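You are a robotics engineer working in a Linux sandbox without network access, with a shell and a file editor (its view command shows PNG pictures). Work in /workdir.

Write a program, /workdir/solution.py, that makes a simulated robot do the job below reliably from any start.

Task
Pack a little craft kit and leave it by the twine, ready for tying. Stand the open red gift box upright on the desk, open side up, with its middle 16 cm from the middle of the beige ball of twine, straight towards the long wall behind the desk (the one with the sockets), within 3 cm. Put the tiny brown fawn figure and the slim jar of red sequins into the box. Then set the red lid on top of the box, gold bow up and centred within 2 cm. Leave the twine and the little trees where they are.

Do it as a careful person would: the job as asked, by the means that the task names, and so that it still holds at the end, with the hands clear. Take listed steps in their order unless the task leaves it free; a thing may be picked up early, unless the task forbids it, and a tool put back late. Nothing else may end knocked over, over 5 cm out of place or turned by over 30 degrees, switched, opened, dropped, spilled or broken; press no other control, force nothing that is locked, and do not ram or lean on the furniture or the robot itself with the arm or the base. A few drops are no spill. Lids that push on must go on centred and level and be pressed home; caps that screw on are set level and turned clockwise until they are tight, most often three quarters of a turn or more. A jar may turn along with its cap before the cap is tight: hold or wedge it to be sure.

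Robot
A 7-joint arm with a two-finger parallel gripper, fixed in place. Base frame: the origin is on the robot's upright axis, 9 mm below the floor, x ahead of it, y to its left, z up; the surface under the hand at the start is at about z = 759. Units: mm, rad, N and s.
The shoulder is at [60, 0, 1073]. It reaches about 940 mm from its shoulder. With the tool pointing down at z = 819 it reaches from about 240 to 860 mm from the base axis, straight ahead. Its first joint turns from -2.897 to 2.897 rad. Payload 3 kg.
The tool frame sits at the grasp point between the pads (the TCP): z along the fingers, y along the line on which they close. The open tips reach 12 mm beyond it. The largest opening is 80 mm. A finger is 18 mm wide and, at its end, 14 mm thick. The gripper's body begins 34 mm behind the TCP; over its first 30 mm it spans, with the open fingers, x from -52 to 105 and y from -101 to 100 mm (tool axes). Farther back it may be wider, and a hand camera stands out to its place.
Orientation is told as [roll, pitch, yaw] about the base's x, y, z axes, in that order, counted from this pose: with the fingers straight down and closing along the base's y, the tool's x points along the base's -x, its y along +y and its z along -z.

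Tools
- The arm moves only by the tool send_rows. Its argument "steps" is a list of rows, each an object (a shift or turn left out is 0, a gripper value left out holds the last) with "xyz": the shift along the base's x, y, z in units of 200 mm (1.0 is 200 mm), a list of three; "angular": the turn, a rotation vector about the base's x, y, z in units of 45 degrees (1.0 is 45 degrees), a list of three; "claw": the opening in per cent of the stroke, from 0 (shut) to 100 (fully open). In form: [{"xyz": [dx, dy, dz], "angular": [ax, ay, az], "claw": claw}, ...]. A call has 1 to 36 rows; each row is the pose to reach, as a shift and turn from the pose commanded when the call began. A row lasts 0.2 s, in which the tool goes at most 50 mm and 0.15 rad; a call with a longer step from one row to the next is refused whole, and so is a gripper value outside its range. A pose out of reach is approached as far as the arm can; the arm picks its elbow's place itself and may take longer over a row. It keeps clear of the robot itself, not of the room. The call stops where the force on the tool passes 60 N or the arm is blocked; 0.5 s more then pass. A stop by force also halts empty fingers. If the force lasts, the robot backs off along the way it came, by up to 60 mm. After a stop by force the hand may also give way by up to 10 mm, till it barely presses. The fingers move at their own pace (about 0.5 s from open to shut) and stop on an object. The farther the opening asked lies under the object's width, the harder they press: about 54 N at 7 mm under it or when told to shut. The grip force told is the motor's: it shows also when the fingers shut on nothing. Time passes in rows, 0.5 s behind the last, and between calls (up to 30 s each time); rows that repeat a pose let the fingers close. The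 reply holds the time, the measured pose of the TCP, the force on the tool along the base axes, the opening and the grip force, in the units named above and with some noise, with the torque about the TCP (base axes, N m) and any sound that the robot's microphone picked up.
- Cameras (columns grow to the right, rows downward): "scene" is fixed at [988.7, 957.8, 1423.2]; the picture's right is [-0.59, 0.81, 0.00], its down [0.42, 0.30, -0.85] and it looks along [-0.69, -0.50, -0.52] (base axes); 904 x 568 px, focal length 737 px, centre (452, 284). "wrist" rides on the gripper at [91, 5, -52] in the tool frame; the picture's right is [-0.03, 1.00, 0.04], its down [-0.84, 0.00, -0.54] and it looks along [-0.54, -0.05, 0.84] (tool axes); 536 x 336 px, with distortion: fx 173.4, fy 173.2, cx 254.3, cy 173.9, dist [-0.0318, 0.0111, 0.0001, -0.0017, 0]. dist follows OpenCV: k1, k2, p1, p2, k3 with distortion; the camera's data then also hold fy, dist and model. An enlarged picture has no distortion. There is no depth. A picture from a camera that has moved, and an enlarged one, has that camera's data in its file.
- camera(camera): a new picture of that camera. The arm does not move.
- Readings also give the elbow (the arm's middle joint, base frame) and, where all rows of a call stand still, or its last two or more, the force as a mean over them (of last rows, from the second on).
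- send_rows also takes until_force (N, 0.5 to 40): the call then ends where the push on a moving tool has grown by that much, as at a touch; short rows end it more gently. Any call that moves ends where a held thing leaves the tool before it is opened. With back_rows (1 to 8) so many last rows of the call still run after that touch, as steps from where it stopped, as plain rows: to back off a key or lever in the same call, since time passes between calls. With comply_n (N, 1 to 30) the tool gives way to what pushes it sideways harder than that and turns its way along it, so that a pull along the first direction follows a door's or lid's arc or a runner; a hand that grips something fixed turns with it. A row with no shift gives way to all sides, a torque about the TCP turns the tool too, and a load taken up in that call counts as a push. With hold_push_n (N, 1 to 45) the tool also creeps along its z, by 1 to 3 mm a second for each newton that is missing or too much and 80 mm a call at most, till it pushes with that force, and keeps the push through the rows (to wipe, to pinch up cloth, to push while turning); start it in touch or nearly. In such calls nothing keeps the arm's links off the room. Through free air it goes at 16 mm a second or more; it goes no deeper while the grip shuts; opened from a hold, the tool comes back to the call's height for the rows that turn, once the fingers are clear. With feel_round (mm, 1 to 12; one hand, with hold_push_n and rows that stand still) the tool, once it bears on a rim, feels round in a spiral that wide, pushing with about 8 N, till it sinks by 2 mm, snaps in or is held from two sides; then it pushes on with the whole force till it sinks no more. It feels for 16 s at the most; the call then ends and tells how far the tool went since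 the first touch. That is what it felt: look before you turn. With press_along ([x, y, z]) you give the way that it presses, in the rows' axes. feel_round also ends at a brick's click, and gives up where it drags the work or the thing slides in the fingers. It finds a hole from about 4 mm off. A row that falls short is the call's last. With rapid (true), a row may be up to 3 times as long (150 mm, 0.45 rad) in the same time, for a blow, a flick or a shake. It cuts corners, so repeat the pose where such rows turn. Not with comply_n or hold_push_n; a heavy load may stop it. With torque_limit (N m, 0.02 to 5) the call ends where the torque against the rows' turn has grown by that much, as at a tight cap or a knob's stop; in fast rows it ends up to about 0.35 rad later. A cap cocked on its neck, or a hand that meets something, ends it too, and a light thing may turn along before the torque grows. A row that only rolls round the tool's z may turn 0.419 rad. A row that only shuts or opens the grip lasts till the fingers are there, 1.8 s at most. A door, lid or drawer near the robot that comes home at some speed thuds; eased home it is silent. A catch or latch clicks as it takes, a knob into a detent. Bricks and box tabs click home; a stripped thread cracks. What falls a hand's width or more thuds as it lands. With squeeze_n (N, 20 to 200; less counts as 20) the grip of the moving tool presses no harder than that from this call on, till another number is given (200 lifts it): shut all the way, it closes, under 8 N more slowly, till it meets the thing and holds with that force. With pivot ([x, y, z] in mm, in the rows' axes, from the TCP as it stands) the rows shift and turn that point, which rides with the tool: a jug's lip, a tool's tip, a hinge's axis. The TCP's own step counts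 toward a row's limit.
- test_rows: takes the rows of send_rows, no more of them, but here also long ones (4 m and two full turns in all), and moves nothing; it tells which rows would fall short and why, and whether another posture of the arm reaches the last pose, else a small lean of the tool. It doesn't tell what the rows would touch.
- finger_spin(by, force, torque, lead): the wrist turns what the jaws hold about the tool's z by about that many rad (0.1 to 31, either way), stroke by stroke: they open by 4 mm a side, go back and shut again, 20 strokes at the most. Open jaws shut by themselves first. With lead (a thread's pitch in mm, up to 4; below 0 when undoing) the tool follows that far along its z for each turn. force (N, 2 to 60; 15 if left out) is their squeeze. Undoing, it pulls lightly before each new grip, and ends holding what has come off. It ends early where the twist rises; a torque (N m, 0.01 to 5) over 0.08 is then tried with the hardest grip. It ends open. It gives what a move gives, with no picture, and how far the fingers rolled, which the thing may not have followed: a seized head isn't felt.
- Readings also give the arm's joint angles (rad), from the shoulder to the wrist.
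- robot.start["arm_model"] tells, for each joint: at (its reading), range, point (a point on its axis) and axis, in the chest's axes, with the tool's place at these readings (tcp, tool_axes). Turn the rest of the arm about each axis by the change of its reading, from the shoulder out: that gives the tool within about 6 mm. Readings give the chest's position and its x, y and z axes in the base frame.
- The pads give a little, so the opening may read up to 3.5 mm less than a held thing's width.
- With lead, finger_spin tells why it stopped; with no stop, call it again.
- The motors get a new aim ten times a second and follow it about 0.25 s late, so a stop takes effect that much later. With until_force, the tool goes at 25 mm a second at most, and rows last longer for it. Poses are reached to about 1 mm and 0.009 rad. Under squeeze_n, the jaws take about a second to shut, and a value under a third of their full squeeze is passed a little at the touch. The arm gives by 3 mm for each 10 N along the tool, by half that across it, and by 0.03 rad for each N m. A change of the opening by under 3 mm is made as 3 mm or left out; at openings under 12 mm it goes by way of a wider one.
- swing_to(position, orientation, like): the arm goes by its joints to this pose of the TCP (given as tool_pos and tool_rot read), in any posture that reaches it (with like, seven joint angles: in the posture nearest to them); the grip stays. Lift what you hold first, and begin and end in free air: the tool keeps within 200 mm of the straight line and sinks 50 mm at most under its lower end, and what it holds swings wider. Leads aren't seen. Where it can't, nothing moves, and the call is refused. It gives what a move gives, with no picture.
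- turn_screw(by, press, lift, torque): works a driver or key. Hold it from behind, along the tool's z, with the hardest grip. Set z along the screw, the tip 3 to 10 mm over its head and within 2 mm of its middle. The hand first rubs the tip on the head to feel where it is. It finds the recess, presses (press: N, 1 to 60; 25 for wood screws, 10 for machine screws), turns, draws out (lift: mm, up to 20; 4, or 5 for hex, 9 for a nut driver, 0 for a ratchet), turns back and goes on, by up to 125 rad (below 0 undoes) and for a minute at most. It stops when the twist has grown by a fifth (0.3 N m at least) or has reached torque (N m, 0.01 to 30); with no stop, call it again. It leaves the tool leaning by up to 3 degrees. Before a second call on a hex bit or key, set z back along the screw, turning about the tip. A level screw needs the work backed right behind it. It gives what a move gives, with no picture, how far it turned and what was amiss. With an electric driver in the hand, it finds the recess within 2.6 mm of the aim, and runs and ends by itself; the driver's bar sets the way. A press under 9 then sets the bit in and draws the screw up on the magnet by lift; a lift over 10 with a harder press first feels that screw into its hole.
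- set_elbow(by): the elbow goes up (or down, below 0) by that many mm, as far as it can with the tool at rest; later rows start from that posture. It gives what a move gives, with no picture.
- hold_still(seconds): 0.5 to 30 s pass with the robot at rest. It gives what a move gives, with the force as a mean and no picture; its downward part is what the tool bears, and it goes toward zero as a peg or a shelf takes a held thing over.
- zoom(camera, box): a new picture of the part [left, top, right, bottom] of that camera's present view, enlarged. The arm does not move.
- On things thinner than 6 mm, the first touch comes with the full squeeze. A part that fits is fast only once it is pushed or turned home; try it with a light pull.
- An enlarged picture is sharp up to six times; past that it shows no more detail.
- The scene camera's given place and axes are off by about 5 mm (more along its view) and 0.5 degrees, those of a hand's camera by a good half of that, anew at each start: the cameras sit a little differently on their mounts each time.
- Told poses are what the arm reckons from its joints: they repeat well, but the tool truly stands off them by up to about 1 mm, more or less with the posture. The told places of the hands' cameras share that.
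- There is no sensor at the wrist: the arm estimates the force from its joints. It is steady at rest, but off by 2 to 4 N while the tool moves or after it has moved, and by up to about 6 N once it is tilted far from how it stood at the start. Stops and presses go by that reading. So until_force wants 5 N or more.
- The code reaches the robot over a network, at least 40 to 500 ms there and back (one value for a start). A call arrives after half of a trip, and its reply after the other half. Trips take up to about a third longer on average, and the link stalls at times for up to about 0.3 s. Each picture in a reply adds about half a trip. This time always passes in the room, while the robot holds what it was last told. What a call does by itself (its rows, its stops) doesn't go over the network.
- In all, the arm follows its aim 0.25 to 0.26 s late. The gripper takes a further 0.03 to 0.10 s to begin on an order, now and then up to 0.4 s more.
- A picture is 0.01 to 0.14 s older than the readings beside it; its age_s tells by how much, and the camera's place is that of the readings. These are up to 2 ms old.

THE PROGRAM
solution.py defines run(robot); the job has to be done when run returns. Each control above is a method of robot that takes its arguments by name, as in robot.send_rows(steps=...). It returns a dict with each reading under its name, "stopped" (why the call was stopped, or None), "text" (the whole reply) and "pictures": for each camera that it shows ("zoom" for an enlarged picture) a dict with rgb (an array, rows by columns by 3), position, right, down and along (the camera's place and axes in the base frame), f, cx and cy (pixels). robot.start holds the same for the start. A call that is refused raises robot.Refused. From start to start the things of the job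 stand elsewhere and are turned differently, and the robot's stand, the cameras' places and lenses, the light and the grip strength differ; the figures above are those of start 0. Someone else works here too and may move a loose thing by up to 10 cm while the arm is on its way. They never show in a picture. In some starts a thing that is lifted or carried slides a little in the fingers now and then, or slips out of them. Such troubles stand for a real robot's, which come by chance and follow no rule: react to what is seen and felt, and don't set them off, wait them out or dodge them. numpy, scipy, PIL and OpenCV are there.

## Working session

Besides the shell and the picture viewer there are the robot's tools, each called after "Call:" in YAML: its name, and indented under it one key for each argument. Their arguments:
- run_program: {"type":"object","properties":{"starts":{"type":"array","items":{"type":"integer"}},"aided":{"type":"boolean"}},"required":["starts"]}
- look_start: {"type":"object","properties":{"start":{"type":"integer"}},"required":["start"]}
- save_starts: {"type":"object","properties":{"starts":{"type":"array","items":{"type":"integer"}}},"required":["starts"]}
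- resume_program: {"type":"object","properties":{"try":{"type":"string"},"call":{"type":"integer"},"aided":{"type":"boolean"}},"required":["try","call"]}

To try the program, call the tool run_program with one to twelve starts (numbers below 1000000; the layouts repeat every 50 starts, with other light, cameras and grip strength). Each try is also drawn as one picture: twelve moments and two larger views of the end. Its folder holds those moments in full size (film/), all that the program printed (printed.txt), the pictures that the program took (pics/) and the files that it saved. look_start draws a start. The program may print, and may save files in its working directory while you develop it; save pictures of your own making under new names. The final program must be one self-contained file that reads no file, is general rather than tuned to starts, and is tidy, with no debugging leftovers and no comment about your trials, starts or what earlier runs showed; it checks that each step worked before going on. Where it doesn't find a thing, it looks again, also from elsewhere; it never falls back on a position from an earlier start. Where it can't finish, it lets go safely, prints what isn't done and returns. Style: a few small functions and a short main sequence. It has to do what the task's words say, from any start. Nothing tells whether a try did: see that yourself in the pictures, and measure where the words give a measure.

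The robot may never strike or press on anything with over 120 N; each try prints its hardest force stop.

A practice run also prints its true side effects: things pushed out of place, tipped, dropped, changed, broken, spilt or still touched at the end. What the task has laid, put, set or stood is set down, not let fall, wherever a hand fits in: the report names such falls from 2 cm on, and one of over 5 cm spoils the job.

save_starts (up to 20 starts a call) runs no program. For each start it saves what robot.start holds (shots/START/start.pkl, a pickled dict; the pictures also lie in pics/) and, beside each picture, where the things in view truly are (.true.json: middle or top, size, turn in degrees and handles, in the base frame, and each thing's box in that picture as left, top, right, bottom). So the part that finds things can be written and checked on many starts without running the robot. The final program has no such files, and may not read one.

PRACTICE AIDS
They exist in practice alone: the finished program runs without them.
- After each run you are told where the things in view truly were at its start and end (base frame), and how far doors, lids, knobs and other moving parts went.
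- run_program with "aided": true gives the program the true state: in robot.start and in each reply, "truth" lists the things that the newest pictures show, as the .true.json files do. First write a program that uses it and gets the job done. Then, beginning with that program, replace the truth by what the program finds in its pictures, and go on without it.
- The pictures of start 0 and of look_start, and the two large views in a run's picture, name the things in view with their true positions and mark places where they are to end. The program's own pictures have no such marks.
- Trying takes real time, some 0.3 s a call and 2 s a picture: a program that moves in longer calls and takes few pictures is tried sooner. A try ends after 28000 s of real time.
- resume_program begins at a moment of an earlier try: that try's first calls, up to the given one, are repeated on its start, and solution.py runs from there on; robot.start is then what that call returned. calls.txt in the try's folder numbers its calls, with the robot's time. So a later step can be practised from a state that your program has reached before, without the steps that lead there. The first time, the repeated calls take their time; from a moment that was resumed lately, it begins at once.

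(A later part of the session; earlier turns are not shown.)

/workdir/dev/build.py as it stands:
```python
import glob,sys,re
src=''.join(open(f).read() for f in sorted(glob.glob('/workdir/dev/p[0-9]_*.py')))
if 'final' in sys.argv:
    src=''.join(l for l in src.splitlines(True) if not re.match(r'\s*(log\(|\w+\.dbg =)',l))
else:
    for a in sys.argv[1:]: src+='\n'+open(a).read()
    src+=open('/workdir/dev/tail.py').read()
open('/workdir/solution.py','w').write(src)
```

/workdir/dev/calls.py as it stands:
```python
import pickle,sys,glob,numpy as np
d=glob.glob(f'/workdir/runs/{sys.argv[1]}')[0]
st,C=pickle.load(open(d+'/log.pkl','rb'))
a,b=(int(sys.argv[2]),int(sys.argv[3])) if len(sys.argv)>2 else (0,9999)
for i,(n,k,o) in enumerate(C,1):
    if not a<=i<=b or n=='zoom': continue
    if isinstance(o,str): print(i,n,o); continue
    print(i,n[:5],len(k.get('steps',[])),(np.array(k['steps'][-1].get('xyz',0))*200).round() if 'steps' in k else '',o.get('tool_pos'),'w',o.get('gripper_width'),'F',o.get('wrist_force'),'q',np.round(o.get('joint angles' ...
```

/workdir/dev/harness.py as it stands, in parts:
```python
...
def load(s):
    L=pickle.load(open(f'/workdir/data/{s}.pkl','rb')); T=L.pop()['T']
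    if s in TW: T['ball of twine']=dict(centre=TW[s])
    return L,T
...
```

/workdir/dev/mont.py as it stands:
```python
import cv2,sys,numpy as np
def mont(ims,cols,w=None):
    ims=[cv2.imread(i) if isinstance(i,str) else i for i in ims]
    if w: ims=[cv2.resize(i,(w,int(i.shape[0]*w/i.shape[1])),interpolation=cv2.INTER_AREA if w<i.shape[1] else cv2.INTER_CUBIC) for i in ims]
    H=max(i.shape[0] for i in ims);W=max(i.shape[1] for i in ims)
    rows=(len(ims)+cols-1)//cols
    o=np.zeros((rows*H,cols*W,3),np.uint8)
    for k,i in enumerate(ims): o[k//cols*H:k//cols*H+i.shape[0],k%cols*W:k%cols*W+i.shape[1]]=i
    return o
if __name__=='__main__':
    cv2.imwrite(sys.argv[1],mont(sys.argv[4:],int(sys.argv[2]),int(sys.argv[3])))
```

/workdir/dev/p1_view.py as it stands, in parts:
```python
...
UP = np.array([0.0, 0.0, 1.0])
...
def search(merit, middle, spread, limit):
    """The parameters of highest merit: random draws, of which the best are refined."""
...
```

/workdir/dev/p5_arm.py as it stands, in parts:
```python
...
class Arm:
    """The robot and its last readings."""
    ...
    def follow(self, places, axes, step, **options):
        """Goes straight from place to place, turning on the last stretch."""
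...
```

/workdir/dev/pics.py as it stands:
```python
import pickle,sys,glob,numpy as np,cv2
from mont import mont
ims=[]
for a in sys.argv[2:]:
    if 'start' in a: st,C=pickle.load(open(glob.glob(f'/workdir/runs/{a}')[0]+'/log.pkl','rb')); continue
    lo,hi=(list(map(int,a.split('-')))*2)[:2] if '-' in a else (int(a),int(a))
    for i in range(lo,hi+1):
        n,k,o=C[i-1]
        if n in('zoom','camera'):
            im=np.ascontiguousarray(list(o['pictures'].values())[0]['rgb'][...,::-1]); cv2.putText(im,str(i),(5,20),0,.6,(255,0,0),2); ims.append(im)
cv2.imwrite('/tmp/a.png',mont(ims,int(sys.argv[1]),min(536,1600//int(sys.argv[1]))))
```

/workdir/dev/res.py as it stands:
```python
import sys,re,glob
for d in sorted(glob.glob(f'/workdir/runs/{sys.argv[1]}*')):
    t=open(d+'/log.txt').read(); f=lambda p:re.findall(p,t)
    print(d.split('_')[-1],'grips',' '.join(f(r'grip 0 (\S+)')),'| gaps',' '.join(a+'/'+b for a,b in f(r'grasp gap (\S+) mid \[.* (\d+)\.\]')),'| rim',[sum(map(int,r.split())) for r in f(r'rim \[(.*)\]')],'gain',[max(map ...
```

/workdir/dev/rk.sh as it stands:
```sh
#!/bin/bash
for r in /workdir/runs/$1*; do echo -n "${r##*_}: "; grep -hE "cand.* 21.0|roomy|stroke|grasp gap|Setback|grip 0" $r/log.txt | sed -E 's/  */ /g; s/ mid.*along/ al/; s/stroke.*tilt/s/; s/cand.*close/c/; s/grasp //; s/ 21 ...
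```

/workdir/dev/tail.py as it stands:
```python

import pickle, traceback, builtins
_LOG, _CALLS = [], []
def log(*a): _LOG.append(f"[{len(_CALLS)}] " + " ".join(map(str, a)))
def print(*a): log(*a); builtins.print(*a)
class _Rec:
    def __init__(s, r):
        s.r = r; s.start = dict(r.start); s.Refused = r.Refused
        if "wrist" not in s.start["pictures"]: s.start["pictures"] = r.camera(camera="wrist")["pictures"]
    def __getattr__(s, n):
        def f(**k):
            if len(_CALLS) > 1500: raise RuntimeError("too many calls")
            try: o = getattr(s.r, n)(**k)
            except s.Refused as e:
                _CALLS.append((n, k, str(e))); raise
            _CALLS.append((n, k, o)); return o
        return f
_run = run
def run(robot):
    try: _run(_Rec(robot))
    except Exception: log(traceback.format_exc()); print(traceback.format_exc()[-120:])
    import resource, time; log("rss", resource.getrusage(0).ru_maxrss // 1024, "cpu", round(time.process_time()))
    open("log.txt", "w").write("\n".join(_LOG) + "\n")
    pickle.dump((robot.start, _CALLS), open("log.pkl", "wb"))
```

Call:
run_program:
  starts: [30,31,32,33,34,35,36,37,38,39]

```text
start 30: the program ran to its end; ended at 536 s after 278 calls; force stops 0; side effects: none; picture: runs/044_start30/film.png
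truly, at the start (base frame, mm): gift box middle [405.0, 18.0, 803.0], turned 97.0 degrees; craft desk top [1188.0, 186.0, 755.0], turned -3.0 degrees; fawn figurine middle [413.0, 516.0, 770.0], turned 53.0 degrees; sequin jar middle [668.0, 458.0, 793.0], turned 0.0 degrees; box lid middle [516.0, -260.0, 781.0], turned -65.0 degrees; tinsel pipe cleaner middle [484.0, 303.0, 766.0]; light green pom-pom middle [449.0, 216.0, 760.0], turned -3.0 degrees; wired craft berry middle [438.0, 292.0, 760.0], turned 149.0 degrees; light green pom-pom middle [468.0, 220.0, 760.0], turned -3.0 degrees; pom-pom zip bag middle [444.0, 219.0, 759.0]; wired craft berry middle [455.0, 293.0, 759.0], turned 43.0 degrees; dark green pom-pom middle [478.0, 231.0, 760.0], turned -3.0 degrees; light green pom-pom middle [479.0, 222.0, 760.0], turned -3.0 degrees; neon yellow pom-pom middle [437.0, 204.0, 760.0], turned -3.0 degrees; wired craft berry middle [437.0, 303.0, 759.0], turned 151.0 degrees; wired craft berry middle [457.0, 308.0, 759.0], turned 77.0 degrees
truly, at the end (base frame, mm): gift box middle [769.0, 22.0, 803.0], turned 87.0 degrees; craft desk top [1188.0, 186.0, 755.0], turned -3.0 degrees; box lid middle [768.0, 22.0, 852.0], turned -3.0 degrees; ball of twine middle [754.0, -129.0, 790.0], turned -3.0 degrees; white glue pot middle [919.0, -2.0, 778.0], turned -3.0 degrees; sponge middle [891.0, 138.0, 771.0]; pine pick middle [659.0, 165.0, 771.0], turned -14.0 degrees; glitter snowflake middle [729.0, 205.0, 757.0], turned 172.0 degrees; glitter snowflake middle [801.0, 215.0, 756.0], turned 42.0 degrees; pine pick middle [683.0, 227.0, 773.0], turned -3.0 degrees; pine pick middle [601.0, 193.0, 771.0], turned -3.0 degrees; glitter snowflake middle [730.0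, 241.0, 758.0], turned -34.0 degrees; glitter snowflake middle [729.0, 266.0, 758.0], turned -2.0 degrees; glitter snowflake middle [827.0, 262.0, 756.0], turned -153.0 degrees; glitter snowflake middle [776.0, 272.0, 758.0], turned -34.0 degrees; pine pick middle [628.0, 248.0, 772.0], turned -3.0 degrees
Setback: the fingers did not pass the box's wall.
The kit is packed.

start 31: the program ran to its end; ended at 581 s after 322 calls; force stops 0; side effects: none; picture: runs/044_start31/film.png
truly, at the start (base frame, mm): gift box middle [271.0, 414.0, 800.0], turned 136.0 degrees; fawn figurine middle [127.0, 867.0, 765.0], turned -31.0 degrees; sequin jar middle [99.0, 813.0, 790.0], turned 56.0 degrees; box lid middle [369.0, 164.0, 778.0], turned 159.0 degrees; dark green pom-pom middle [107.0, 467.0, 757.0], turned 41.0 degrees; light green pom-pom middle [114.0, 475.0, 757.0], turned 41.0 degrees; pom-pom zip bag middle [124.0, 483.0, 756.0]; berry zip bag middle [37.0, 554.0, 756.0]; light green pom-pom middle [130.0, 484.0, 757.0], turned 41.0 degrees; light green pom-pom middle [141.0, 500.0, 757.0], turned 41.0 degrees; light green pom-pom middle [148.0, 509.0, 757.0], turned 41.0 degrees; tall green bottle-brush tree middle [-28.0, 647.0, 801.0], turned 41.0 degrees; tinsel pipe cleaner middle [112.0, 556.0, 756.0]; tinsel pipe cleaner middle [110.0, 559.0, 754.0]; tinsel pipe cleaner middle [95.0, 579.0, 758.0]; tinsel pipe cleaner middle [134.0, 578.0, 755.0]
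truly, at the end (base frame, mm): gift box middle [447.0, 609.0, 800.0], turned 131.0 degrees; craft desk top [685.0, 973.0, 752.0], turned 41.0 degrees; box lid middle [447.0, 609.0, 849.0], turned -139.0 degrees; ball of twine middle [543.0, 489.0, 784.0], turned 41.0 degrees; white glue pot middle [620.0, 651.0, 775.0], turned 41.0 degrees; pine pick middle [315.0, 589.0, 769.0], turned 48.0 degrees; sponge middle [510.0, 758.0, 768.0]; glitter snowflake middle [419.0, 735.0, 753.0], turned 60.0 degrees; pine pick middle [292.0, 654.0, 769.0], turned 41.0 degrees; glitter snowflake middle [347.0, 726.0, 755.0], turned -150.0 degrees; glitter snowflake middle [316.0, 696.0, 755.0], turned 10.0 degrees; pine pick middle [255.0, 572.0, 769.0], turned 41.0 degrees; glitter snowflake middle [298.0, 714.0, 755.0], turned 42.0 degrees; glitter snowflake middle [328.0, 750.0, 757.0], turned 9.0 degrees; pine pick middle [237.0, 631.0, 768.0], turned 41.0 degrees; glitter snowflake middle [310.0, 760.0, 753.0], turned -142.0 degrees
Setback: a thing slipped out of the fingers.
The kit is packed.

start 32: the program ran to its end; ended at 483 s after 263 calls; force stops 0; side effects: none; picture: runs/044_start32/film.png
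truly, at the start (base frame, mm): gift box middle [535.0, 36.0, 804.0], turned -95.0 degrees; craft desk top [1232.0, 180.0, 755.0], turned -4.0 degrees; fawn figurine middle [419.0, 364.0, 769.0], turned -113.0 degrees; sequin jar middle [713.0, 480.0, 793.0], turned -20.0 degrees; box lid middle [589.0, -141.0, 781.0], turned 100.0 degrees; white pom-pom middle [459.0, 178.0, 761.0], turned -4.0 degrees; white pom-pom middle [470.0, 179.0, 760.0], turned -4.0 degrees; white pom-pom middle [480.0, 181.0, 760.0], turned -5.0 degrees; white pom-pom middle [490.0, 182.0, 760.0], turned -4.0 degrees; white pom-pom middle [457.0, 204.0, 760.0], turned -4.0 degrees; white pom-pom middle [499.0, 183.0, 760.0], turned -4.0 degrees; white pom-pom middle [509.0, 185.0, 760.0], turned -4.0 degrees; white pom-pom middle [503.0, 192.0, 760.0], turned -4.0 degrees; white pom-pom middle [518.0, 186.0, 760.0], turned -4.0 degrees; neon yellow pom-pom middle [482.0, 217.0, 760.0], turned -4.0 degrees; white pom-pom middle [515.0, 195.0, 760.0], turned -4.0 degrees
truly, at the end (base frame, mm): gift box middle [832.0, 32.0, 804.0], turned -94.0 degrees; craft desk top [1232.0, 180.0, 755.0], turned -4.0 degrees; box lid middle [832.0, 31.0, 852.0], turned 176.0 degrees; ball of twine middle [819.0, -120.0, 792.0], turned -4.0 degrees; white glue pot middle [953.0, -47.0, 778.0], turned 2.0 degrees; glitter snowflake middle [871.0, 172.0, 756.0], turned 2.0 degrees; glitter snowflake middle [773.0, 211.0, 758.0], turned 171.0 degrees; pine pick middle [693.0, 190.0, 773.0], turned -4.0 degrees; sponge middle [968.0, 190.0, 772.0]; glitter snowflake middle [854.0, 226.0, 756.0], turned -176.0 degrees; pine pick middle [729.0, 234.0, 774.0], turned -4.0 degrees; glitter snowflake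 middle [776.0, 246.0, 759.0], turned -35.0 degrees; pine pick middle [645.0, 202.0, 772.0], turned -4.0 degrees; glitter snowflake middle [823.0, 275.0, 759.0], turned -36.0 degrees; glitter snowflake middle [776.0, 272.0, 759.0], turned -3.0 degrees; pine pick middle [674.0, 256.0, 772.0], turned -4.0 degrees
The kit is packed.

start 33: the program ran to its end; ended at 455 s after 265 calls; force stops 0; side effects: none; picture: runs/044_start33/film.png
truly, at the start (base frame, mm): gift box middle [258.0, 383.0, 794.0], turned 47.0 degrees; craft desk top [609.0, 1042.0, 746.0], turned 47.0 degrees; fawn figurine middle [37.0, 704.0, 761.0], turned 83.0 degrees; sequin jar middle [36.0, 829.0, 784.0], turned 34.0 degrees; box lid middle [579.0, 282.0, 772.0], turned -36.0 degrees; ball of twine middle [427.0, 396.0, 779.0], turned 47.0 degrees
truly, at the end (base frame, mm): gift box middle [319.0, 507.0, 794.0], turned 47.0 degrees; craft desk top [609.0, 1042.0, 746.0], turned 47.0 degrees; box lid middle [319.0, 506.0, 843.0], turned -43.0 degrees; ball of twine middle [427.0, 396.0, 779.0], turned 47.0 degrees; pine pick middle [262.0, 629.0, 763.0], turned 47.0 degrees; pine pick middle [222.0, 599.0, 763.0], turned 47.0 degrees; white pom-pom middle [159.0, 500.0, 751.0], turned 47.0 degrees; white pom-pom middle [155.0, 491.0, 751.0], turned 47.0 degrees; white pom-pom middle [150.0, 483.0, 751.0], turned 47.0 degrees; white pom-pom middle [150.0, 503.0, 751.0], turned 47.0 degrees; white pom-pom middle [146.0, 494.0, 750.0], turned 47.0 degrees; white pom-pom middle [145.0, 475.0, 751.0], turned 47.0 degrees; neon yellow pom-pom middle [144.0, 510.0, 751.0], turned 47.0 degrees; white pom-pom middle [141.0, 483.0, 751.0], turned 47.0 degrees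; white pom-pom middle [140.0, 466.0, 751.0], turned 47.0 degrees; white pom-pom middle [139.0, 501.0, 751.0], turned 47.0 degrees
The kit is packed.

start 34: the program ran to its end; ended at 805 s after 394 calls; force stops 0; side effects: none; picture: runs/044_start34/film.png
truly, at the start (base frame, mm): gift box middle [314.0, 392.0, 791.0], turned 42.0 degrees; craft desk top [719.0, 1019.0, 742.0], turned 42.0 degrees; fawn figurine middle [59.0, 831.0, 756.0], turned -5.0 degrees; sequin jar middle [120.0, 855.0, 780.0], turned 32.0 degrees; box lid middle [493.0, 165.0, 768.0], turned -126.0 degrees; ball of twine middle [459.0, 352.0, 775.0], turned 42.0 degrees; white pom-pom middle [209.0, 493.0, 747.0], turned 42.0 degrees; white pom-pom middle [197.0, 477.0, 747.0], turned 42.0 degrees; white pom-pom middle [203.0, 485.0, 747.0], turned 42.0 degrees; white pom-pom middle [191.0, 469.0, 747.0], turned 42.0 degrees; white pom-pom middle [215.0, 501.0, 747.0], turned 42.0 degrees; white pom-pom middle [220.0, 508.0, 747.0], turned 42.0 degrees; white pom-pom middle [185.0, 460.0, 748.0], turned 42.0 degrees; white pom-pom middle [225.0, 517.0, 747.0], turned 42.0 degrees; white pom-pom middle [199.0, 494.0, 747.0], turned 42.0 degrees; white pom-pom middle [194.0, 486.0, 747.0], turned 42.0 degrees
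truly, at the end (base frame, mm): gift box middle [364.0, 472.0, 791.0], turned 44.0 degrees; craft desk top [719.0, 1019.0, 742.0], turned 42.0 degrees; box lid middle [365.0, 472.0, 839.0], turned -136.0 degrees; ball of twine middle [459.0, 352.0, 775.0], turned 42.0 degrees; pine pick middle [296.0, 611.0, 760.0], turned 42.0 degrees; white pom-pom middle [225.0, 517.0, 747.0], turned 42.0 degrees; pine pick middle [339.0, 637.0, 759.0], turned 42.0 degrees; white pom-pom middle [220.0, 508.0, 747.0], turned 42.0 degrees; white pom-pom middle [215.0, 501.0, 747.0], turned 42.0 degrees; white pom-pom middle [209.0, 493.0, 747.0], turned 42.0 degrees; white pom-pom middle [216.0, 521.0, 747.0], turned 42.0 degrees; white pom-pom middle [203.0, 485.0, 747.0], turned 42.0 degrees; white pom-pom middle [211.0, 512.0, 747.0], turned 42.0 degrees; white pom-pom middle [205.0, 502.0, 747.0], turned 42.0 degrees; white pom-pom middle [197.0, 477.0, 747.0], turned 42.0 degrees; white pom-pom middle [199.0, 494.0, 747.0], turned 42.0 degrees
Setback: the fingers missed the fawn.
Setback: the lid did not go on.
Setback: the fingers missed the lid.
The kit is packed.

start 35: the program ran to its end; ended at 1528 s after 849 calls; force stops 0; side effects: pine pick was pushed out of place; picture: runs/044_start35/film.png
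truly, at the start (base frame, mm): gift box middle [317.0, -285.0, 802.0], turned 48.0 degrees; craft desk top [1056.0, -673.0, 753.0], turned -45.0 degrees; fawn figurine middle [884.0, -62.0, 767.0], turned 90.0 degrees; sequin jar middle [864.0, -101.0, 791.0], turned -58.0 degrees; box lid middle [314.0, -572.0, 779.0], turned -50.0 degrees; wired craft berry middle [574.0, -68.0, 758.0], turned 29.0 degrees; white pom-pom middle [491.0, -158.0, 758.0], turned -45.0 degrees; berry zip bag middle [596.0, -54.0, 757.0]; pom-pom zip bag middle [531.0, -145.0, 757.0]; light green pom-pom middle [549.0, -160.0, 758.0], turned -45.0 degrees
truly, at the end (base frame, mm): gift box middle [576.0, -412.0, 802.0], turned 44.0 degrees; craft desk top [1056.0, -673.0, 753.0], turned -45.0 degrees; box lid middle [575.0, -412.0, 850.0], turned -46.0 degrees; ball of twine middle [464.0, -517.0, 787.0], turned -45.0 degrees; pine pick middle [655.0, -313.0, 770.0], turned -51.0 degrees; pine pick middle [623.0, -266.0, 770.0], turned -34.0 degrees; glitter snowflake middle [734.0, -351.0, 756.0], turned 142.0 degrees; pine pick middle [729.0, -311.0, 771.0], turned -12.0 degrees; pine pick middle [675.0, -239.0, 770.0], turned -50.0 degrees; white pom-pom middle [531.0, -203.0, 758.0], turned -45.0 degrees; pine pick middle [643.0, -217.0, 771.0], turned -45.0 degrees; glitter snowflake middle [778.0, -398.0, 754.0], turned -53.0 degrees; glitter snowflake middle [752.0, -324.0, 756.0], turned -81.0 degrees; white pom-pom middle [523.0, -199.0, 758.0], turned -45.0 degrees; white glue pot middle [731.0, -629.0, 776.0], turned -45.0 degrees; white pom-pom middle [534.0, -194.0, 758.0], turned -45.0 degrees
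Setback: a thing slipped out of the fingers.
Setback: the hand met something on its way to the fawn.
Setback: there is no room to push the fawn.
Setback: the hand met something on its way to the fawn.
Setback: the hand met something on its way to the fawn.
Setback: a thing slipped out of the fingers.
Setback: a thing slipped out of the fingers.
Setback: the fingers missed the lid.
Setback: a thing slipped out of the fingers.
The kit is packed.

start 36: the program ran to its end; ended at 409 s after 266 calls; force stops 0; side effects: none; picture: runs/044_start36/film.png
truly, at the start (base frame, mm): gift box middle [326.0, 343.0, 796.0], turned -46.0 degrees; craft desk top [745.0, 972.0, 748.0], turned 39.0 degrees; sequin jar middle [146.0, 837.0, 786.0], turned 32.0 degrees; box lid middle [475.0, 134.0, 774.0], turned 97.0 degrees; ball of twine middle [496.0, 352.0, 781.0], turned 39.0 degrees
truly, at the end (base frame, mm): gift box middle [404.0, 475.0, 796.0], turned -50.0 degrees; craft desk top [745.0, 972.0, 748.0], turned 39.0 degrees; box lid middle [404.0, 474.0, 845.0], turned 40.0 degrees; ball of twine middle [496.0, 352.0, 781.0], turned 39.0 degrees; pine pick middle [347.0, 608.0, 765.0], turned 39.0 degrees; pine pick middle [304.0, 584.0, 765.0], turned 39.0 degrees; white pom-pom middle [228.0, 493.0, 753.0], turned 39.0 degrees; white pom-pom middle [223.0, 485.0, 753.0], turned 39.0 degrees; white pom-pom middle [217.0, 477.0, 753.0], turned 39.0 degrees; white pom-pom middle [220.0, 497.0, 752.0], turned 39.0 degrees; white pom-pom middle [211.0, 470.0, 753.0], turned 39.0 degrees; white pom-pom middle [214.0, 489.0, 752.0], turned 39.0 degrees; pine pick middle [342.0, 664.0, 765.0], turned 39.0 degrees; neon yellow pom-pom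 middle [214.0, 505.0, 753.0], turned 39.0 degrees; white pom-pom middle [208.0, 479.0, 753.0], turned 39.0 degrees; white pom-pom middle [205.0, 462.0, 753.0], turned 39.0 degrees
The kit is packed.

start 37: the program ran to its end; ended at 494 s after 263 calls; force stops 0; side effects: none; picture: runs/044_start37/film.png
truly, at the start (base frame, mm): gift box middle [382.0, 396.0, 800.0], turned 129.0 degrees; craft desk top [737.0, 941.0, 752.0], turned 40.0 degrees; fawn figurine middle [32.0, 733.0, 764.0], turned 34.0 degrees; sequin jar middle [140.0, 791.0, 790.0], turned 37.0 degrees; box lid middle [513.0, 208.0, 777.0], turned 145.0 degrees; ball of twine middle [579.0, 401.0, 786.0], turned 40.0 degrees
truly, at the end (base frame, mm): gift box middle [490.0, 528.0, 800.0], turned 130.0 degrees; craft desk top [737.0, 941.0, 752.0], turned 40.0 degrees; box lid middle [491.0, 528.0, 848.0], turned -140.0 degrees; ball of twine middle [579.0, 401.0, 786.0], turned 40.0 degrees; pine pick middle [355.0, 560.0, 769.0], turned 34.0 degrees; white glue pot middle [665.0, 621.0, 774.0], turned 40.0 degrees; glitter snowflake middle [385.0, 646.0, 754.0], turned -146.0 degrees; pine pick middle [337.0, 631.0, 769.0], turned 40.0 degrees; pine pick middle [299.0, 551.0, 769.0], turned 40.0 degrees; glitter snowflake middle [436.0, 695.0, 754.0], turned 20.0 degrees; glitter snowflake middle [362.0, 673.0, 755.0], turned 8.0 degrees; glitter snowflake middle [394.0, 702.0, 755.0], turned -151.0 degrees; sponge middle [533.0, 761.0, 768.0]; pine pick middle [282.0, 610.0, 768.0], turned 40.0 degrees; glitter snowflake middle [345.0, 691.0, 755.0], turned 41.0 degrees; pine pick middle [256.0, 578.0, 769.0], turned 40.0 degrees
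The kit is packed.

start 38: the program ran to its end; ended at 396 s after 256 calls; force stops 0; side effects: none; picture: runs/044_start38/film.png
truly, at the start (base frame, mm): gift box middle [255.0, 317.0, 797.0], turned -62.0 degrees; craft desk top [582.0, 1077.0, 749.0], turned 49.0 degrees; fawn figurine middle [13.0, 898.0, 763.0], turned 101.0 degrees; sequin jar middle [28.0, 825.0, 787.0], turned 53.0 degrees; box lid middle [527.0, 278.0, 775.0], turned 70.0 degrees; ball of twine middle [423.0, 405.0, 785.0], turned 49.0 degrees; white pom-pom middle [116.0, 460.0, 754.0], turned 49.0 degrees; white pom-pom middle [121.0, 470.0, 754.0], turned 49.0 degrees; white pom-pom middle [126.0, 478.0, 754.0], turned 47.0 degrees; white pom-pom middle [131.0, 487.0, 754.0], turned 49.0 degrees; white pom-pom middle [136.0, 495.0, 754.0], turned 49.0 degrees; white pom-pom middle [112.0, 469.0, 754.0], turned 49.0 degrees; white pom-pom middle [141.0, 504.0, 754.0], turned 49.0 degrees; white pom-pom middle [145.0, 512.0, 754.0], turned 49.0 degrees; white pom-pom middle [126.0, 496.0, 754.0], turned 49.0 degrees; white pom-pom middle [149.0, 521.0, 754.0], turned 49.0 degrees
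truly, at the end (base frame, mm): gift box middle [310.0, 511.0, 797.0], turned -42.0 degrees; craft desk top [582.0, 1077.0, 749.0], turned 49.0 degrees; box lid middle [310.0, 510.0, 846.0], turned 48.0 degrees; ball of twine middle [423.0, 405.0, 785.0], turned 49.0 degrees; pine pick middle [274.0, 653.0, 766.0], turned 55.0 degrees; pine pick middle [209.0, 623.0, 765.0], turned 49.0 degrees; white pom-pom middle [149.0, 521.0, 754.0], turned 49.0 degrees; white pom-pom middle [145.0, 512.0, 754.0], turned 49.0 degrees; white pom-pom middle [141.0, 504.0, 754.0], turned 49.0 degrees; white pom-pom middle [140.0, 524.0, 754.0], turned 49.0 degrees; white pom-pom middle [136.0, 495.0, 754.0], turned 49.0 degrees; white pom-pom middle [136.0, 515.0, 753.0], turned 49.0 degrees; white pom-pom middle [131.0, 487.0, 754.0], turned 49.0 degrees; white pom-pom middle [131.0, 504.0, 754.0], turned 49.0 degrees; neon yellow pom-pom middle [134.0, 531.0, 754.0], turned 49.0 degrees; white pom-pom middle [126.0, 478.0, 754.0], turned 47.0 degrees
The kit is packed.

start 39: the program ran to its end; ended at 507 s after 290 calls; force stops 0; side effects: none; picture: runs/044_start39/film.png
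truly, at the start (base frame, mm): gift box middle [216.0, 308.0, 798.0], turned -38.0 degrees; craft desk top [614.0, 1038.0, 750.0], turned 45.0 degrees; fawn figurine middle [100.0, 896.0, 764.0], turned 131.0 degrees; sequin jar middle [46.0, 846.0, 788.0], turned 59.0 degrees; box lid middle [449.0, 281.0, 776.0], turned 105.0 degrees; ball of twine middle [484.0, 454.0, 786.0], turned 45.0 degrees; pine pick middle [211.0, 611.0, 767.0], turned 45.0 degrees; pine pick middle [252.0, 639.0, 767.0], turned 45.0 degrees; white pom-pom middle [144.0, 514.0, 755.0], turned 45.0 degrees; white pom-pom middle [139.0, 505.0, 755.0], turned 45.0 degrees; white pom-pom middle [134.0, 497.0, 755.0], turned 46.0 degrees; white pom-pom middle [129.0, 489.0, 755.0], turned 45.0 degrees; white pom-pom middle [135.0, 517.0, 754.0], turned 45.0 degrees; white pom-pom middle [131.0, 509.0, 754.0], turned 45.0 degrees; white pom-pom middle [124.0, 481.0, 754.0], turned 45.0 degrees; white pom-pom middle [125.0, 498.0, 755.0], turned 44.0 degrees
truly, at the end (base frame, mm): gift box middle [379.0, 569.0, 798.0], turned -46.0 degrees; craft desk top [614.0, 1038.0, 750.0], turned 45.0 degrees; box lid middle [380.0, 568.0, 846.0], turned 44.0 degrees; ball of twine middle [484.0, 454.0, 786.0], turned 45.0 degrees; pine pick middle [252.0, 639.0, 767.0], turned 45.0 degrees; glitter snowflake middle [338.0, 724.0, 751.0], turned -10.0 degrees; white glue pot middle [569.0, 713.0, 773.0], turned 45.0 degrees; pine pick middle [211.0, 611.0, 767.0], turned 45.0 degrees; glitter snowflake middle [288.0, 714.0, 752.0], turned -141.0 degrees; pine pick middle [242.0, 695.0, 767.0], turned 45.0 degrees; glitter snowflake middle [263.0, 739.0, 753.0], turned 13.0 degrees; pine pick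 middle [189.0, 669.0, 767.0], turned 45.0 degrees; pine pick middle [166.0, 634.0, 768.0], turned 45.0 degrees; glitter snowflake middle [292.0, 770.0, 753.0], turned -146.0 degrees; sponge middle [454.0, 818.0, 766.0]; white pom-pom middle [144.0, 514.0, 755.0], turned 45.0 degrees
Setback: a thing slipped out of the fingers.
The kit is packed.
```

```bash
cd /workdir/dev; python3 res.py 044 | sed -E 's/\| gaps.*\| rim/| rim/' | cut -c1-220; echo; ./rk.sh 044_start35; grep -E "slipped|missed the lid|lidfit|lid plan| lift" ../runs/044_start35/log.txt | cut -c1-90 | tr '\n' ';'
```

```text
start30 grips 3.0 27.8 6.4 0.0 17.6 | rim [69, 110] gain [278, 111] cands 2 refind 0 held [-0.2 0.7 1.4] -1.1 68.4 closed [ 5.5 -7.1 5.4]
start31 grips 3.1 27.7 16.9 19.3 0.0 17.6 | rim [91, 120] gain [443, 0, 89] cands 3 refind 0 held [-1.8 -1.8 3.3] -1.0 67.4 closed [8.3 0.4 5. ]
start32 grips 3.1 27.6 15.7 0.0 17.5 | rim [104, 119] gain [365, 113] cands 2 refind 0 held [-0.2 1.3 0.6] -1.0 68.9 closed [ 0.4 -8.3 4.9]
start33 grips 3.0 27.9 6.0 0.0 17.7 | rim [105, 119] gain [397, 79] cands 2 refind 0 held [ 0.1 -0.5 1.4] -1.2 68.8 closed [8.7 1.5 3.3]
start34 grips 2.9 27.8 0.0 16.6 0.2 17.5 17.5 | rim [107, 115] gain [268, 94] cands 3 refind 0 held [-0.5 -0.4 1.5] -0.3 68.5 closed [12. 1.4 5.2]
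start35 grips 3.1 27.8 18.5 27.8 7.5 15.9 27.8 21.3 0.0 0.0 17.7 17.7 | rim [109, 111, 110, 120] gain [385, 0, 409, 0, 0, 414, 84] cands 11 refind 1 held [0.1 0. 1.5] -0.7 68.7 closed [-1.5 -9.8 4.5]
start36 grips 3.0 27.2 5.3 0.0 17.8 | rim [109, 106] gain [545, 85] cands 2 refind 0 held [-0.8 0.7 0. ] -1.3 68.6 closed [10.4 -0.1 2.5]
start37 grips 3.2 27.6 14.4 0.0 17.6 | rim [112, 116] gain [560, 68] cands 2 refind 0 held [-3.7 -4.2 1.3] -0.9 64.2 closed [14.1 3.5 4.3]
start38 grips 3.0 27.8 5.7 0.0 17.6 | rim [106, 120] gain [680, 71] cands 2 refind 0 held [-1.3 -0.9 0.5] -0.7 68.0 closed [7.7 0.6 3.7]
start39 grips 3.1 27.7 5.9 0.0 17.6 17.6 | rim [74, 120] gain [449, 67] cands 2 refind 0 held [-1.8 -1.1 -1.4] -1.0 66.7 closed [9.4 1. 3.8]

start35: [191] c 0.63 [296 47 16.] 97.0;gap 4.6 al 0.95;gap 4.6 al 0.96;grip 0 18.5;[203] Setback: a thing slipped out of the fingers.;[258] c 0.48 [310 274 4.] 57.0;gap -3.5 al 0.21;gap -3.5 al 0.49;roomy [325 288 4.] [5.1];s 32.0 to [326 277 4.];grip 0 27.8;[325] c 0.48 [333 302 4.] 57.0;gap -3.5 al 0.21;gap 2.5 al 0.28;[333] Setback: the hand met something on its way to the fawn.;[378] c 0.48 [333 302 4.] 57.0;gap -2.5 al 0.63;gap -2.5 al 0.61;roomy [320 282 4.] [4.4];s 17.0 to [317 306 4.];[378] Setback: there is no room to push the fawn.;[421] c 0.48 [333 302 4.] 57.0;gap -2.5 al 0.62;gap 2.5 al 0.33;[430] Setback: the hand met something on its way to the fawn.;[475] c 0.48 [333 302 4.] 57.0;gap 2.5 al 0.54;gap 2.5 al 0.47;[484] Setback: the hand met something on its way to the fawn.;[529] c 0.49 [334 304 4.] 63.0;gap 5.0 al 0.31;gap 5.6 al 0.37;grip 0 7.5;[540] Setback: a thing slipped out of the fingers.;[591] c 0.50 [324 309 4.] 23.0;gap 5.0 al 0.90;gap 5.0 al 0.99;grip 0 15.9;[602] Setback: a thing slipped out of the fingers.;[653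] c 0.44 [368 380 4.] 149.0;gap -2.5 al 0.56;gap -2.5 al 0.58;roomy [387 417 4.] [13.1];s 26.0 to [401 396 4.];grip 0 27.8;[720] c 0.40 [379 399 4.] 138.0;gap 5.0 al 0.93;gap 7.1 al 0.88;grip 0 21.3;grip 0 0.0;grip 0 0.0;[769] Setback: the fingers missed the lid.;grip 0 17.7;[807] Setback: a thing slipped out of the fingers.;grip 0 17.7;

[122] lift 25 [-171. -182.    0.];[191] lift 135 [-109. -107.    0.];[203] Setback: a thing slipped out of the fingers.;[325] lift 25 [0. 0. 0.];[421] lift 45 [-41. -36.   0.];[475] lift 45 [-41. -36.   0.];[529] lift 25 [0. 0. 0.];[540] Setback: a thing slipped out of the fingers.;[591] lift 25 [-30. -28.   0.];[602] Setback: a thing slipped out of the fingers.;[720] lift 25 [-0. -0.  0.];[751] lidfit 0.86 [314.59, -570.5, 782.05, -4.01, 0.06, 0.03];[763] lidfit 0.86 [314.67, -570.44, 782.06, -0.87, 0.05, 0.03];[763] lid plan 14.9 [ 0.  0. -1.] 0.08;[769] Setback: the fingers missed the lid.;[776] lidfit 0.37 [279.88, -584.1, 785.54, 0.65, 0.93, 0.92];[788] lidfit 0.86 [304.88, -481.02, 783.16, -0.88, 0.06, 0.03];[800] lidfit 0.86 [305.03, -481.29, 782.32, -0.88, 0.06, 0.02];[800] lid plan 14.9 [ 0.  0. -1.] 0.08;[807] Setback: a thing slipped out of the fingers.;[814] lidfit 0.86 [304.79, -481.7, 782.48, 2.26, 0.05, 0.02];[826] lidfit 0.86 [304.73, -481.48, 783.01, 2.26, 0.05, 0.03];[826] lid plan 14.9 [ 0.  0. -1.] 0.09;[849] lidfit 0.85 [575.27, -410.9, 854.17, -0.78, 0.05, 0.0];
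```

```bash
cd /workdir/dev; grep -B7 -A8 "did not pass" ../runs/044_start30/log.txt | tr -s ' ' | tr '\n' ';'; echo; echo; grep -B9 -A0 "missed the fawn" ../runs/044_start34/log.txt | tr -s ' '| tr '\n' ';'; echo; echo; sed -n '/lid plan/,$p' ../runs/044_start34/log.txt | tr -s ' '| tr '\n' ';' | cut -c1-2600
```

```text
[48] grip 20 19.9;[50] grip 80 79.4;[50] mount [3.453, -0.779, -2.923, 0.006, -0.003, 0.002] desk 754.2 -2.9;[54] twine [ 754.1 -130.8 830.7];[58] box [403.7 18.2 852.3] 6.6;[62] grip 26 25.8;[63] feel False [ 0.1 -0.3 9.8];[63] Setback: the fingers did not pass the box's wall.;[64] grip 39.8 39.8;[66] grip 80 79.8;[72] twine [ 755.1 -130.8 827.7];[76] box [403.9 18.1 852.6] 6.6;[80] grip 26 25.7;[81] feel False [0.3 0.6 3.9];[82] grip 0 3.0;[86] again [-0.1 0.4 10. ];

[193] grasp gap 7.5 mid [0. 0. 2.] lean 11 roll -0.09 along 0.73;[193] release rise [50.7] z [-0. 0. -1.] [ 0. 1. -34.];[193] lift 135 [ 98. -108. 0.];[197] grip 42.0 42.0;[199] feel False [-0.4 -0.7 0.1];[200] feel False [-0.3 0.6 0. ];[201] feel False [ 0.5 0. -0.3];[202] feel True [ 0. -0.3 3.2];[203] grip 0 0.0;[203] Setback: the fingers missed the fawn.;

[295] lid plan 14.6 [ 0. 0. -1.] -0.22;[299] grip 40 40.1;[300] again [ 0.2 -0.7 10.5];[301] feel True [ 0.3 -0.9 10.6];[303] grip 0 17.5;[306] held [0. 0. 0.] 0.0 69.5;[308] feel False [-0.2 0.2 0.3];[309] feel False [-0.3 0.2 1.5];[310] again [-6.1 0.6 1.2];[311] feel True [-5.9 0.3 1. ];[312] feel True [-16.1 1.6 8.1];[313] feel True [-16.6 1.6 41.2];[313] Setback: the lid did not go on.;[316] again [-0.1 -0.1 13.7];[317] feel True [ 0.2 0. 13.2];[318] grip 29.1 29.3;[320] grip 80 79.7;[326] lidfit 0.84 [493.66, 164.2, 770.08, 1.06, -0.05, 0.03];[326] lid [493.7 164.2 770.1] 60.6;[330] twine [458.8 351.7 808.2];[334] box [354.6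 472.2 839. ] 44.4;[340] lidfit 0.84 [493.74, 164.15, 769.47, -2.08, -0.04, 0.02];[340] lid [493.7 164.2 769.5] -119.3;[340] lid plan 14.6 [ 0. 0. -1.] -0.28;[344] grip 40 39.6;[345] again [ 0.3 -0.7 33.2];[346] feel True [ 0.1 -0.8 34.1];[346] Setback: the fingers missed the lid.;[347] grip 53.6 53.5;[349] grip 80 79.7;[355] lidfit 0.84 [477.53, 174.29, 769.89, -2.08, -0.05, 0.03];[355] lid [477.5 174.3 769.9] -119.1;[359] twine [458.8 351.7 808.2];[363] box [354.6 471.9 839.4] 44.5;[369] lidfit 0.83 [477.54, 174.05, 770.14, 1.06, -0.05, 0.02];[369] lid [477.5 174.1 770.1] 60.7;[369] lid plan 14.6 [ 0. 0. -1.] -0.28;[373] grip 40 39.6;[374] again [ 0.5 0.3 10.6];[375] feel True [ 0.3 0.2 10.7];[377] grip 0 17.5;[380] held [-0.5 -0.4 1.5] -0.3 68.5;[382] feel False [0. 0.2 0.1];[383] feel False [ 0.6 -0.1 -0.5];[384] feel False [ 0. -0.1 0.1];[385] feel False [-0.6 0.2 0.2];[386] again [0.1 0.2 7.8];[387] feel True [-0. -0. 7.3];[388] grip 40 39.6;[390] grip 80 79.7;[394] lidfit 0.84 [363.77, 472.03, 842.91, 0.8, -0.0, 0.04];[394] lid [363.8 472. 842.9] 45.7;[394] closed [12. 1.4 5.2];[394] The kit is packed.;[394] rss 332 cpu 61;
```

```bash
cd /workdir/dev; python3 - <<'E'
import glob,re,pickle
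rows=[]; other={'box':[0,0],'jar':[0,0],'lid':[0,0]}
for d in sorted(glob.glob('../runs/0[2-4]*')):
    try: L=open(d+'/log.txt').read().splitlines()
    except: continue
    if int(d[8:11])<26 or int(d[8:11]) in (41,42,43): continue
    last=None; nslip=sum('Setback: a thing slipped' in l for l in L)
    for i,l in enumerate(L):
        if 'cand' in l: last=l if l.endswith('21.0') else None
        if 'stroke' in l: last=None
        m=re.search(r'grip 0 (\S+)',l)
        if m and last:
            w=float(m.group(1)); nxt=[x for x in L[i+1:] if 'Setback' in x or 'grip' in x][:1]
            h=re.findall(r'(\d+)\.\]',last)[0]
            rows.append((w,h,'SLIP(%s,%d)'%(d[8:].replace('_start','/'),nslip) if nxt and 'slipped' in nxt[0] else ('*' if nslip else ''))); last=None
print(' '.join('%s/%s%s'%r for r in sorted(rows)))
st,C=pickle.load(open('../runs/044_start30/log.pkl','rb'))
print(C[62][2]['text'].replace('\n','|'))
E
```

```text
0.0/15 0.0/16 0.0/16 0.0/25 0.7/4 2.4/4 3.0/4 5.3/15* 5.3/16 5.5/15 5.5/15 5.6/15 5.7/15 5.7/16 5.7/16 5.8/15 5.8/16 5.9/16* 5.9/16SLIP(040/20,1) 6.0/15 6.0/16 6.1/15 6.1/15* 6.1/16 6.1/16 6.1/16* 6.2/15 6.2/15 6.2/15 6.2/15 6.2/15 6.3/16 6.3/16 6.4/16 6.5/15 6.5/16 6.7/15 7.5/4SLIP(044/35,4) 7.9/4 13.0/4 13.3/16 13.7/15SLIP(031/17,2) 14.4/16 15.0/4 15.6/4* 15.7/16 15.7/4SLIP(039/115,3) 15.9/4SLIP(044/35,4) 16.6/4 16.7/16 16.9/16SLIP(044/31,1) 17.5/15 17.6/16 17.6/4* 18.5/16SLIP(044/35,4) 19.0/4 19.3/28* 20.8/4 21.3/4* 21.4/15SLIP(029/7,1) 21.5/4 29.2/4 29.8/4
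time: 118.1|tool_pos: [339.3, 10.4, 840.1]|tool_rot: [0.0, 0.0, 1.686]|wrist_force: [1.1, -0.2, 0.3]|wrist_torque: [-0.14, 0.17, -0.25]|gripper_width: 25.8|grasp_force: 0.1|joint angles: [0.909, -0.344, -1.171, 3.03, -0.922, 0.4, -1.044]|elbow: [73.1, -106.9, 1381.2]|out of reach, approached as far as the arm can: row 12 (row 12: the arm would meet the robot's body; short by 5.0 mm and 0.0 rad)|joints allow a turn about the tool's z of: [3.142, 0.0]|chest position: [-0.0, 0.2, 1073.0]|chest axes: [[1.0, 0.0, 0.0], [0.0, 1.0, 0.0], [0.0, 0.0, 1.0]]
```

```bash
cd /workdir/dev; python3 - <<'E'
import glob,re,pickle
for n in ['029_start7','031_start17','039_start115','040_start20','040_start26','044_start31','044_start35','044_start39']:
    st,C=pickle.load(open(f'../runs/{n}/log.pkl','rb'))
    for i,(f,k,o) in enumerate(C):
        if not isinstance(o,str) and 'left the tool' in (o.get('stopped') or ''):
            j=i-1
            while not ('steps' in C[j][1] and 'claw' in C[j][1]['steps'][0]): j-=1
            print(n,i+1,f,'rows',len(k.get('steps',[])),o['stopped'][:18],'widths',[C[m][2].get('gripper_width') for m in range(j,i+1)],'F',C[j][2]['grasp_force'],re.findall('heard.*',o['text']))
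E
python3 pics.py 3 044_start35 191 258 325 529 591 653
```

```text
029_start7 195 send_rows rows 16 stopped in row 4:  widths [21.4, 12.5] F 16.4 ['heard: thud, thud']
031_start17 131 send_rows rows 7 stopped in row 4:  widths [13.7, 0.0] F 17.8 []
039_start115 207 send_rows rows 6 stopped in row 4:  widths [27.4, 0.0] F 18.2 []
039_start115 415 send_rows rows 6 stopped in row 6:  widths [27.4, 1.1] F 18.4 []
039_start115 623 send_rows rows 7 stopped in row 7:  widths [15.7, 0.0] F 17.0 ['heard: thud, thud, thud, thud']
040_start20 212 send_rows rows 7 stopped in row 7:  widths [5.9, 0.0] F 19.6 ['heard: thud, thud']
040_start26 70 send_rows rows 5 stopped in row 1:  widths [2.9, 3.4, 0.0] F 21.1 []
040_start26 269 send_rows rows 6 stopped in row 6:  widths [17.6, 0.0] F 27.5 ['heard: thud']
040_start26 299 send_rows rows 6 stopped in row 5:  widths [17.6, 0.8] F 28.6 []
044_start31 200 send_rows rows 13 stopped in row 13: widths [16.9, 0.0] F 16.0 ['heard: thud']
044_start35 203 send_rows rows 15 stopped in row 7:  widths [18.5, 18.5, 3.1] F 17.2 ['heard: thud, thud']
044_start35 539 send_rows rows 2 stopped in row 1:  widths [41.1, 41.1, 41.1, 41.1, 40.8, 41.1, 7.5] F 0.0 []
044_start35 602 swing_to rows 0 the held thing lef widths [15.9, 15.6, 15.6, 0.0] F 17.6 []
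044_start35 807 send_rows rows 6 stopped in row 6:  widths [17.7, 0.0] F 26.6 []
044_start39 242 send_rows rows 6 stopped in row 6:  widths [17.6, 0.0] F 31.2 []
```

View /tmp/a.png

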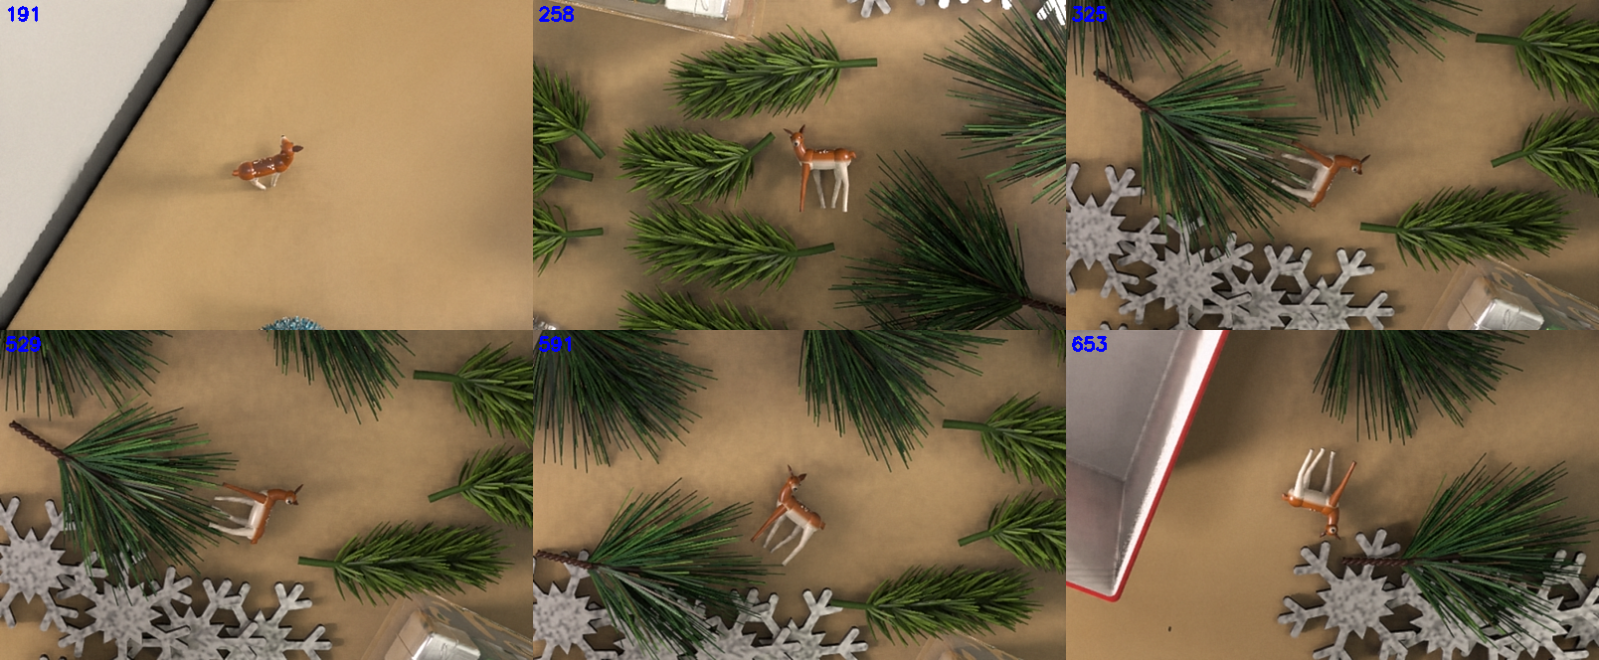

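```bash
cd /workdir/dev; python3 calls.py 044_start35 200 204 | cut -c1-210; python3 calls.py 044_start35 268 282 | cut -c1-150; cat > /tmp/x.py <<'E'
def run(robot):
    arm = Arm(robot); w = [arm.width]
    arm.follow([arm.place + 8 * UP], None, 4); w.append(arm.width)
    for k in range(6):
        p = arm.place
        arm.follow([p + 12 * UP, p, p + 12 * UP, p, p + 12 * UP, p + 0 * UP], None, 22); w.append(arm.width)
    print(w)
E
python3 build.py /tmp/x.py
```

```text
200 send_ 5 [ 0.  0. -4.] [883.6, -59.5, 769.9] w 40.8 F [0.5, -0.8, -0.9] q [-0.1, 1.2, 0.1, 1.0, 0.1, 0.6, -0.6] stopped in row 5: the force on the tool changed by
201 send_ 2 0 [883.4, -59.6, 769.5] w 18.5 F [0.5, -1.0, -1.2] q [-0.1, 1.2, 0.1, 1.0, 0.1, 0.6, -0.6] 
202 send_ 14 [-108. -107.  136.] [775.7, -166.8, 905.8] w 18.5 F [0.3, 0.8, -0.9] q [-0.3, 0.6, 0.1, 1.7, 0.1, 0.5, -0.8] 
203 send_ 15 [-200. -235.   38.] [692.6, -264.2, 921.8] w 3.1 F [0.2, -1.4, -0.4] q [-0.5, 0.5, 0.1, 1.8, 0.1, 0.7, -1.0] stopped in row 7: the held thing left the tool; th
204 send_ 2 0 [692.6, -264.2, 922.0] w 16.9 F [0.5, -1.1, -0.6] q [-0.5, 0.5, 0.1, 1.8, 0.1, 0.7, -1.0] 
268 send_ 6 [  0.  -0. 130.] [552.5, -430.1, 968.5] w 27.8 F [-0.2, -0.7, -1.3] q [-1.0, 0.5, 0.2, 1.7, 0.4, 1.0, -1.8] 
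269 send_ 1 [ 0.  0. 14.] [553.0, -429.9, 982.6] w 27.8 F [0.5, -2.0, -0.5] q [-1.0, 0.4, 0.2, 1.7, 0.4, 1.1, -1.8] 
270 swing 0  [733.6, -251.6, 982.3] w 27.8 F [-0.3, -1.1, -0.5] q [-0.8, 0.7, 0.4, 1.5, 0.5, 1.1, -0.6] 
271 send_ 1 [-0.  0.  0.] [733.7, -251.6, 983.6] w 27.8 F [-0.4, -2.9, -1.3] q [-0.8, 0.7, 0.4, 1.5, 0.5, 1.1, -0.6] 
272 send_ 2 [-18. -18.   3.] [716.0, -269.1, 986.2] w 27.8 F [0.4, -2.5, -0.9] q [-0.8, 0.6, 0.4, 1.5, 0.5, 1.1, -0.7] 
273 send_ 7 [ 18.  18. -20.] [733.1, -251.7, 966.0] w 27.6 F [1.0, -3.3, -0.6] q [-0.8, 0.7, 0.4, 1.5, 0.5, 1.0, -0.6] 
274 send_ 23 [   0.    0. -115.] [733.9, -251.6, 851.7] w 27.6 F [0.9, -1.3, -0.9] q [-0.8, 0.8, 0.4, 1.5, 0.5, 0.9, -0.7] 
275 send_ 5 [ -0.   0. -20.] [733.8, -251.4, 833.7] w 27.8 F [-0.3, -2.1, 3.3] q [-0.8, 0.9, 0.4, 1.5, 0.5, 0.9, -0.8] 
276 send_ 6 [  8. -14.  -2.] [741.7, -265.4, 828.8] w 27.6 F [0.0, -2.3, 1.1] q [-0.7, 0.9, 0.4, 1.4, 0.4, 0.9, -0.7] 
277 send_ 7 [ -3.   4. 135.] [739.8, -261.7, 963.4] w 27.6 F [0.7, -1.9, -1.9] q [-0.8, 0.7, 0.4, 1.4, 0.5, 1.1, -0.6] 
278 send_ 1 [ 0.  0. 19.] [739.9, -261.2, 982.8] w 27.6 F [0.8, -2.0, -2.5] q [-0.8, 0.7, 0.4, 1.4, 0.4, 1.1, -0.6] 
279 swing 0  [553.3, -430.8, 982.4] w 27.6 F [0.4, -1.2, -1.1] q [-1.1, 0.5, 0.4, 1.7, 0.3, 1.0, -1.8] 
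280 send_ 1 [ -0.   0. -19.] [552.5, -430.5, 964.0] w 27.6 F [0.4, -0.2, -0.6] q [-1.1, 0.5, 0.4, 1.7, 0.3, 1.0, -1.8] 
282 send_ 26 [   0.    0. -125.] [553.5, -430.1, 839.0] w 27.6 F [-0.3, -1.0, 0.3] q [-1.1, 0.7, 0.3, 1.8, 0.3, 0.8, -1.8] 
```

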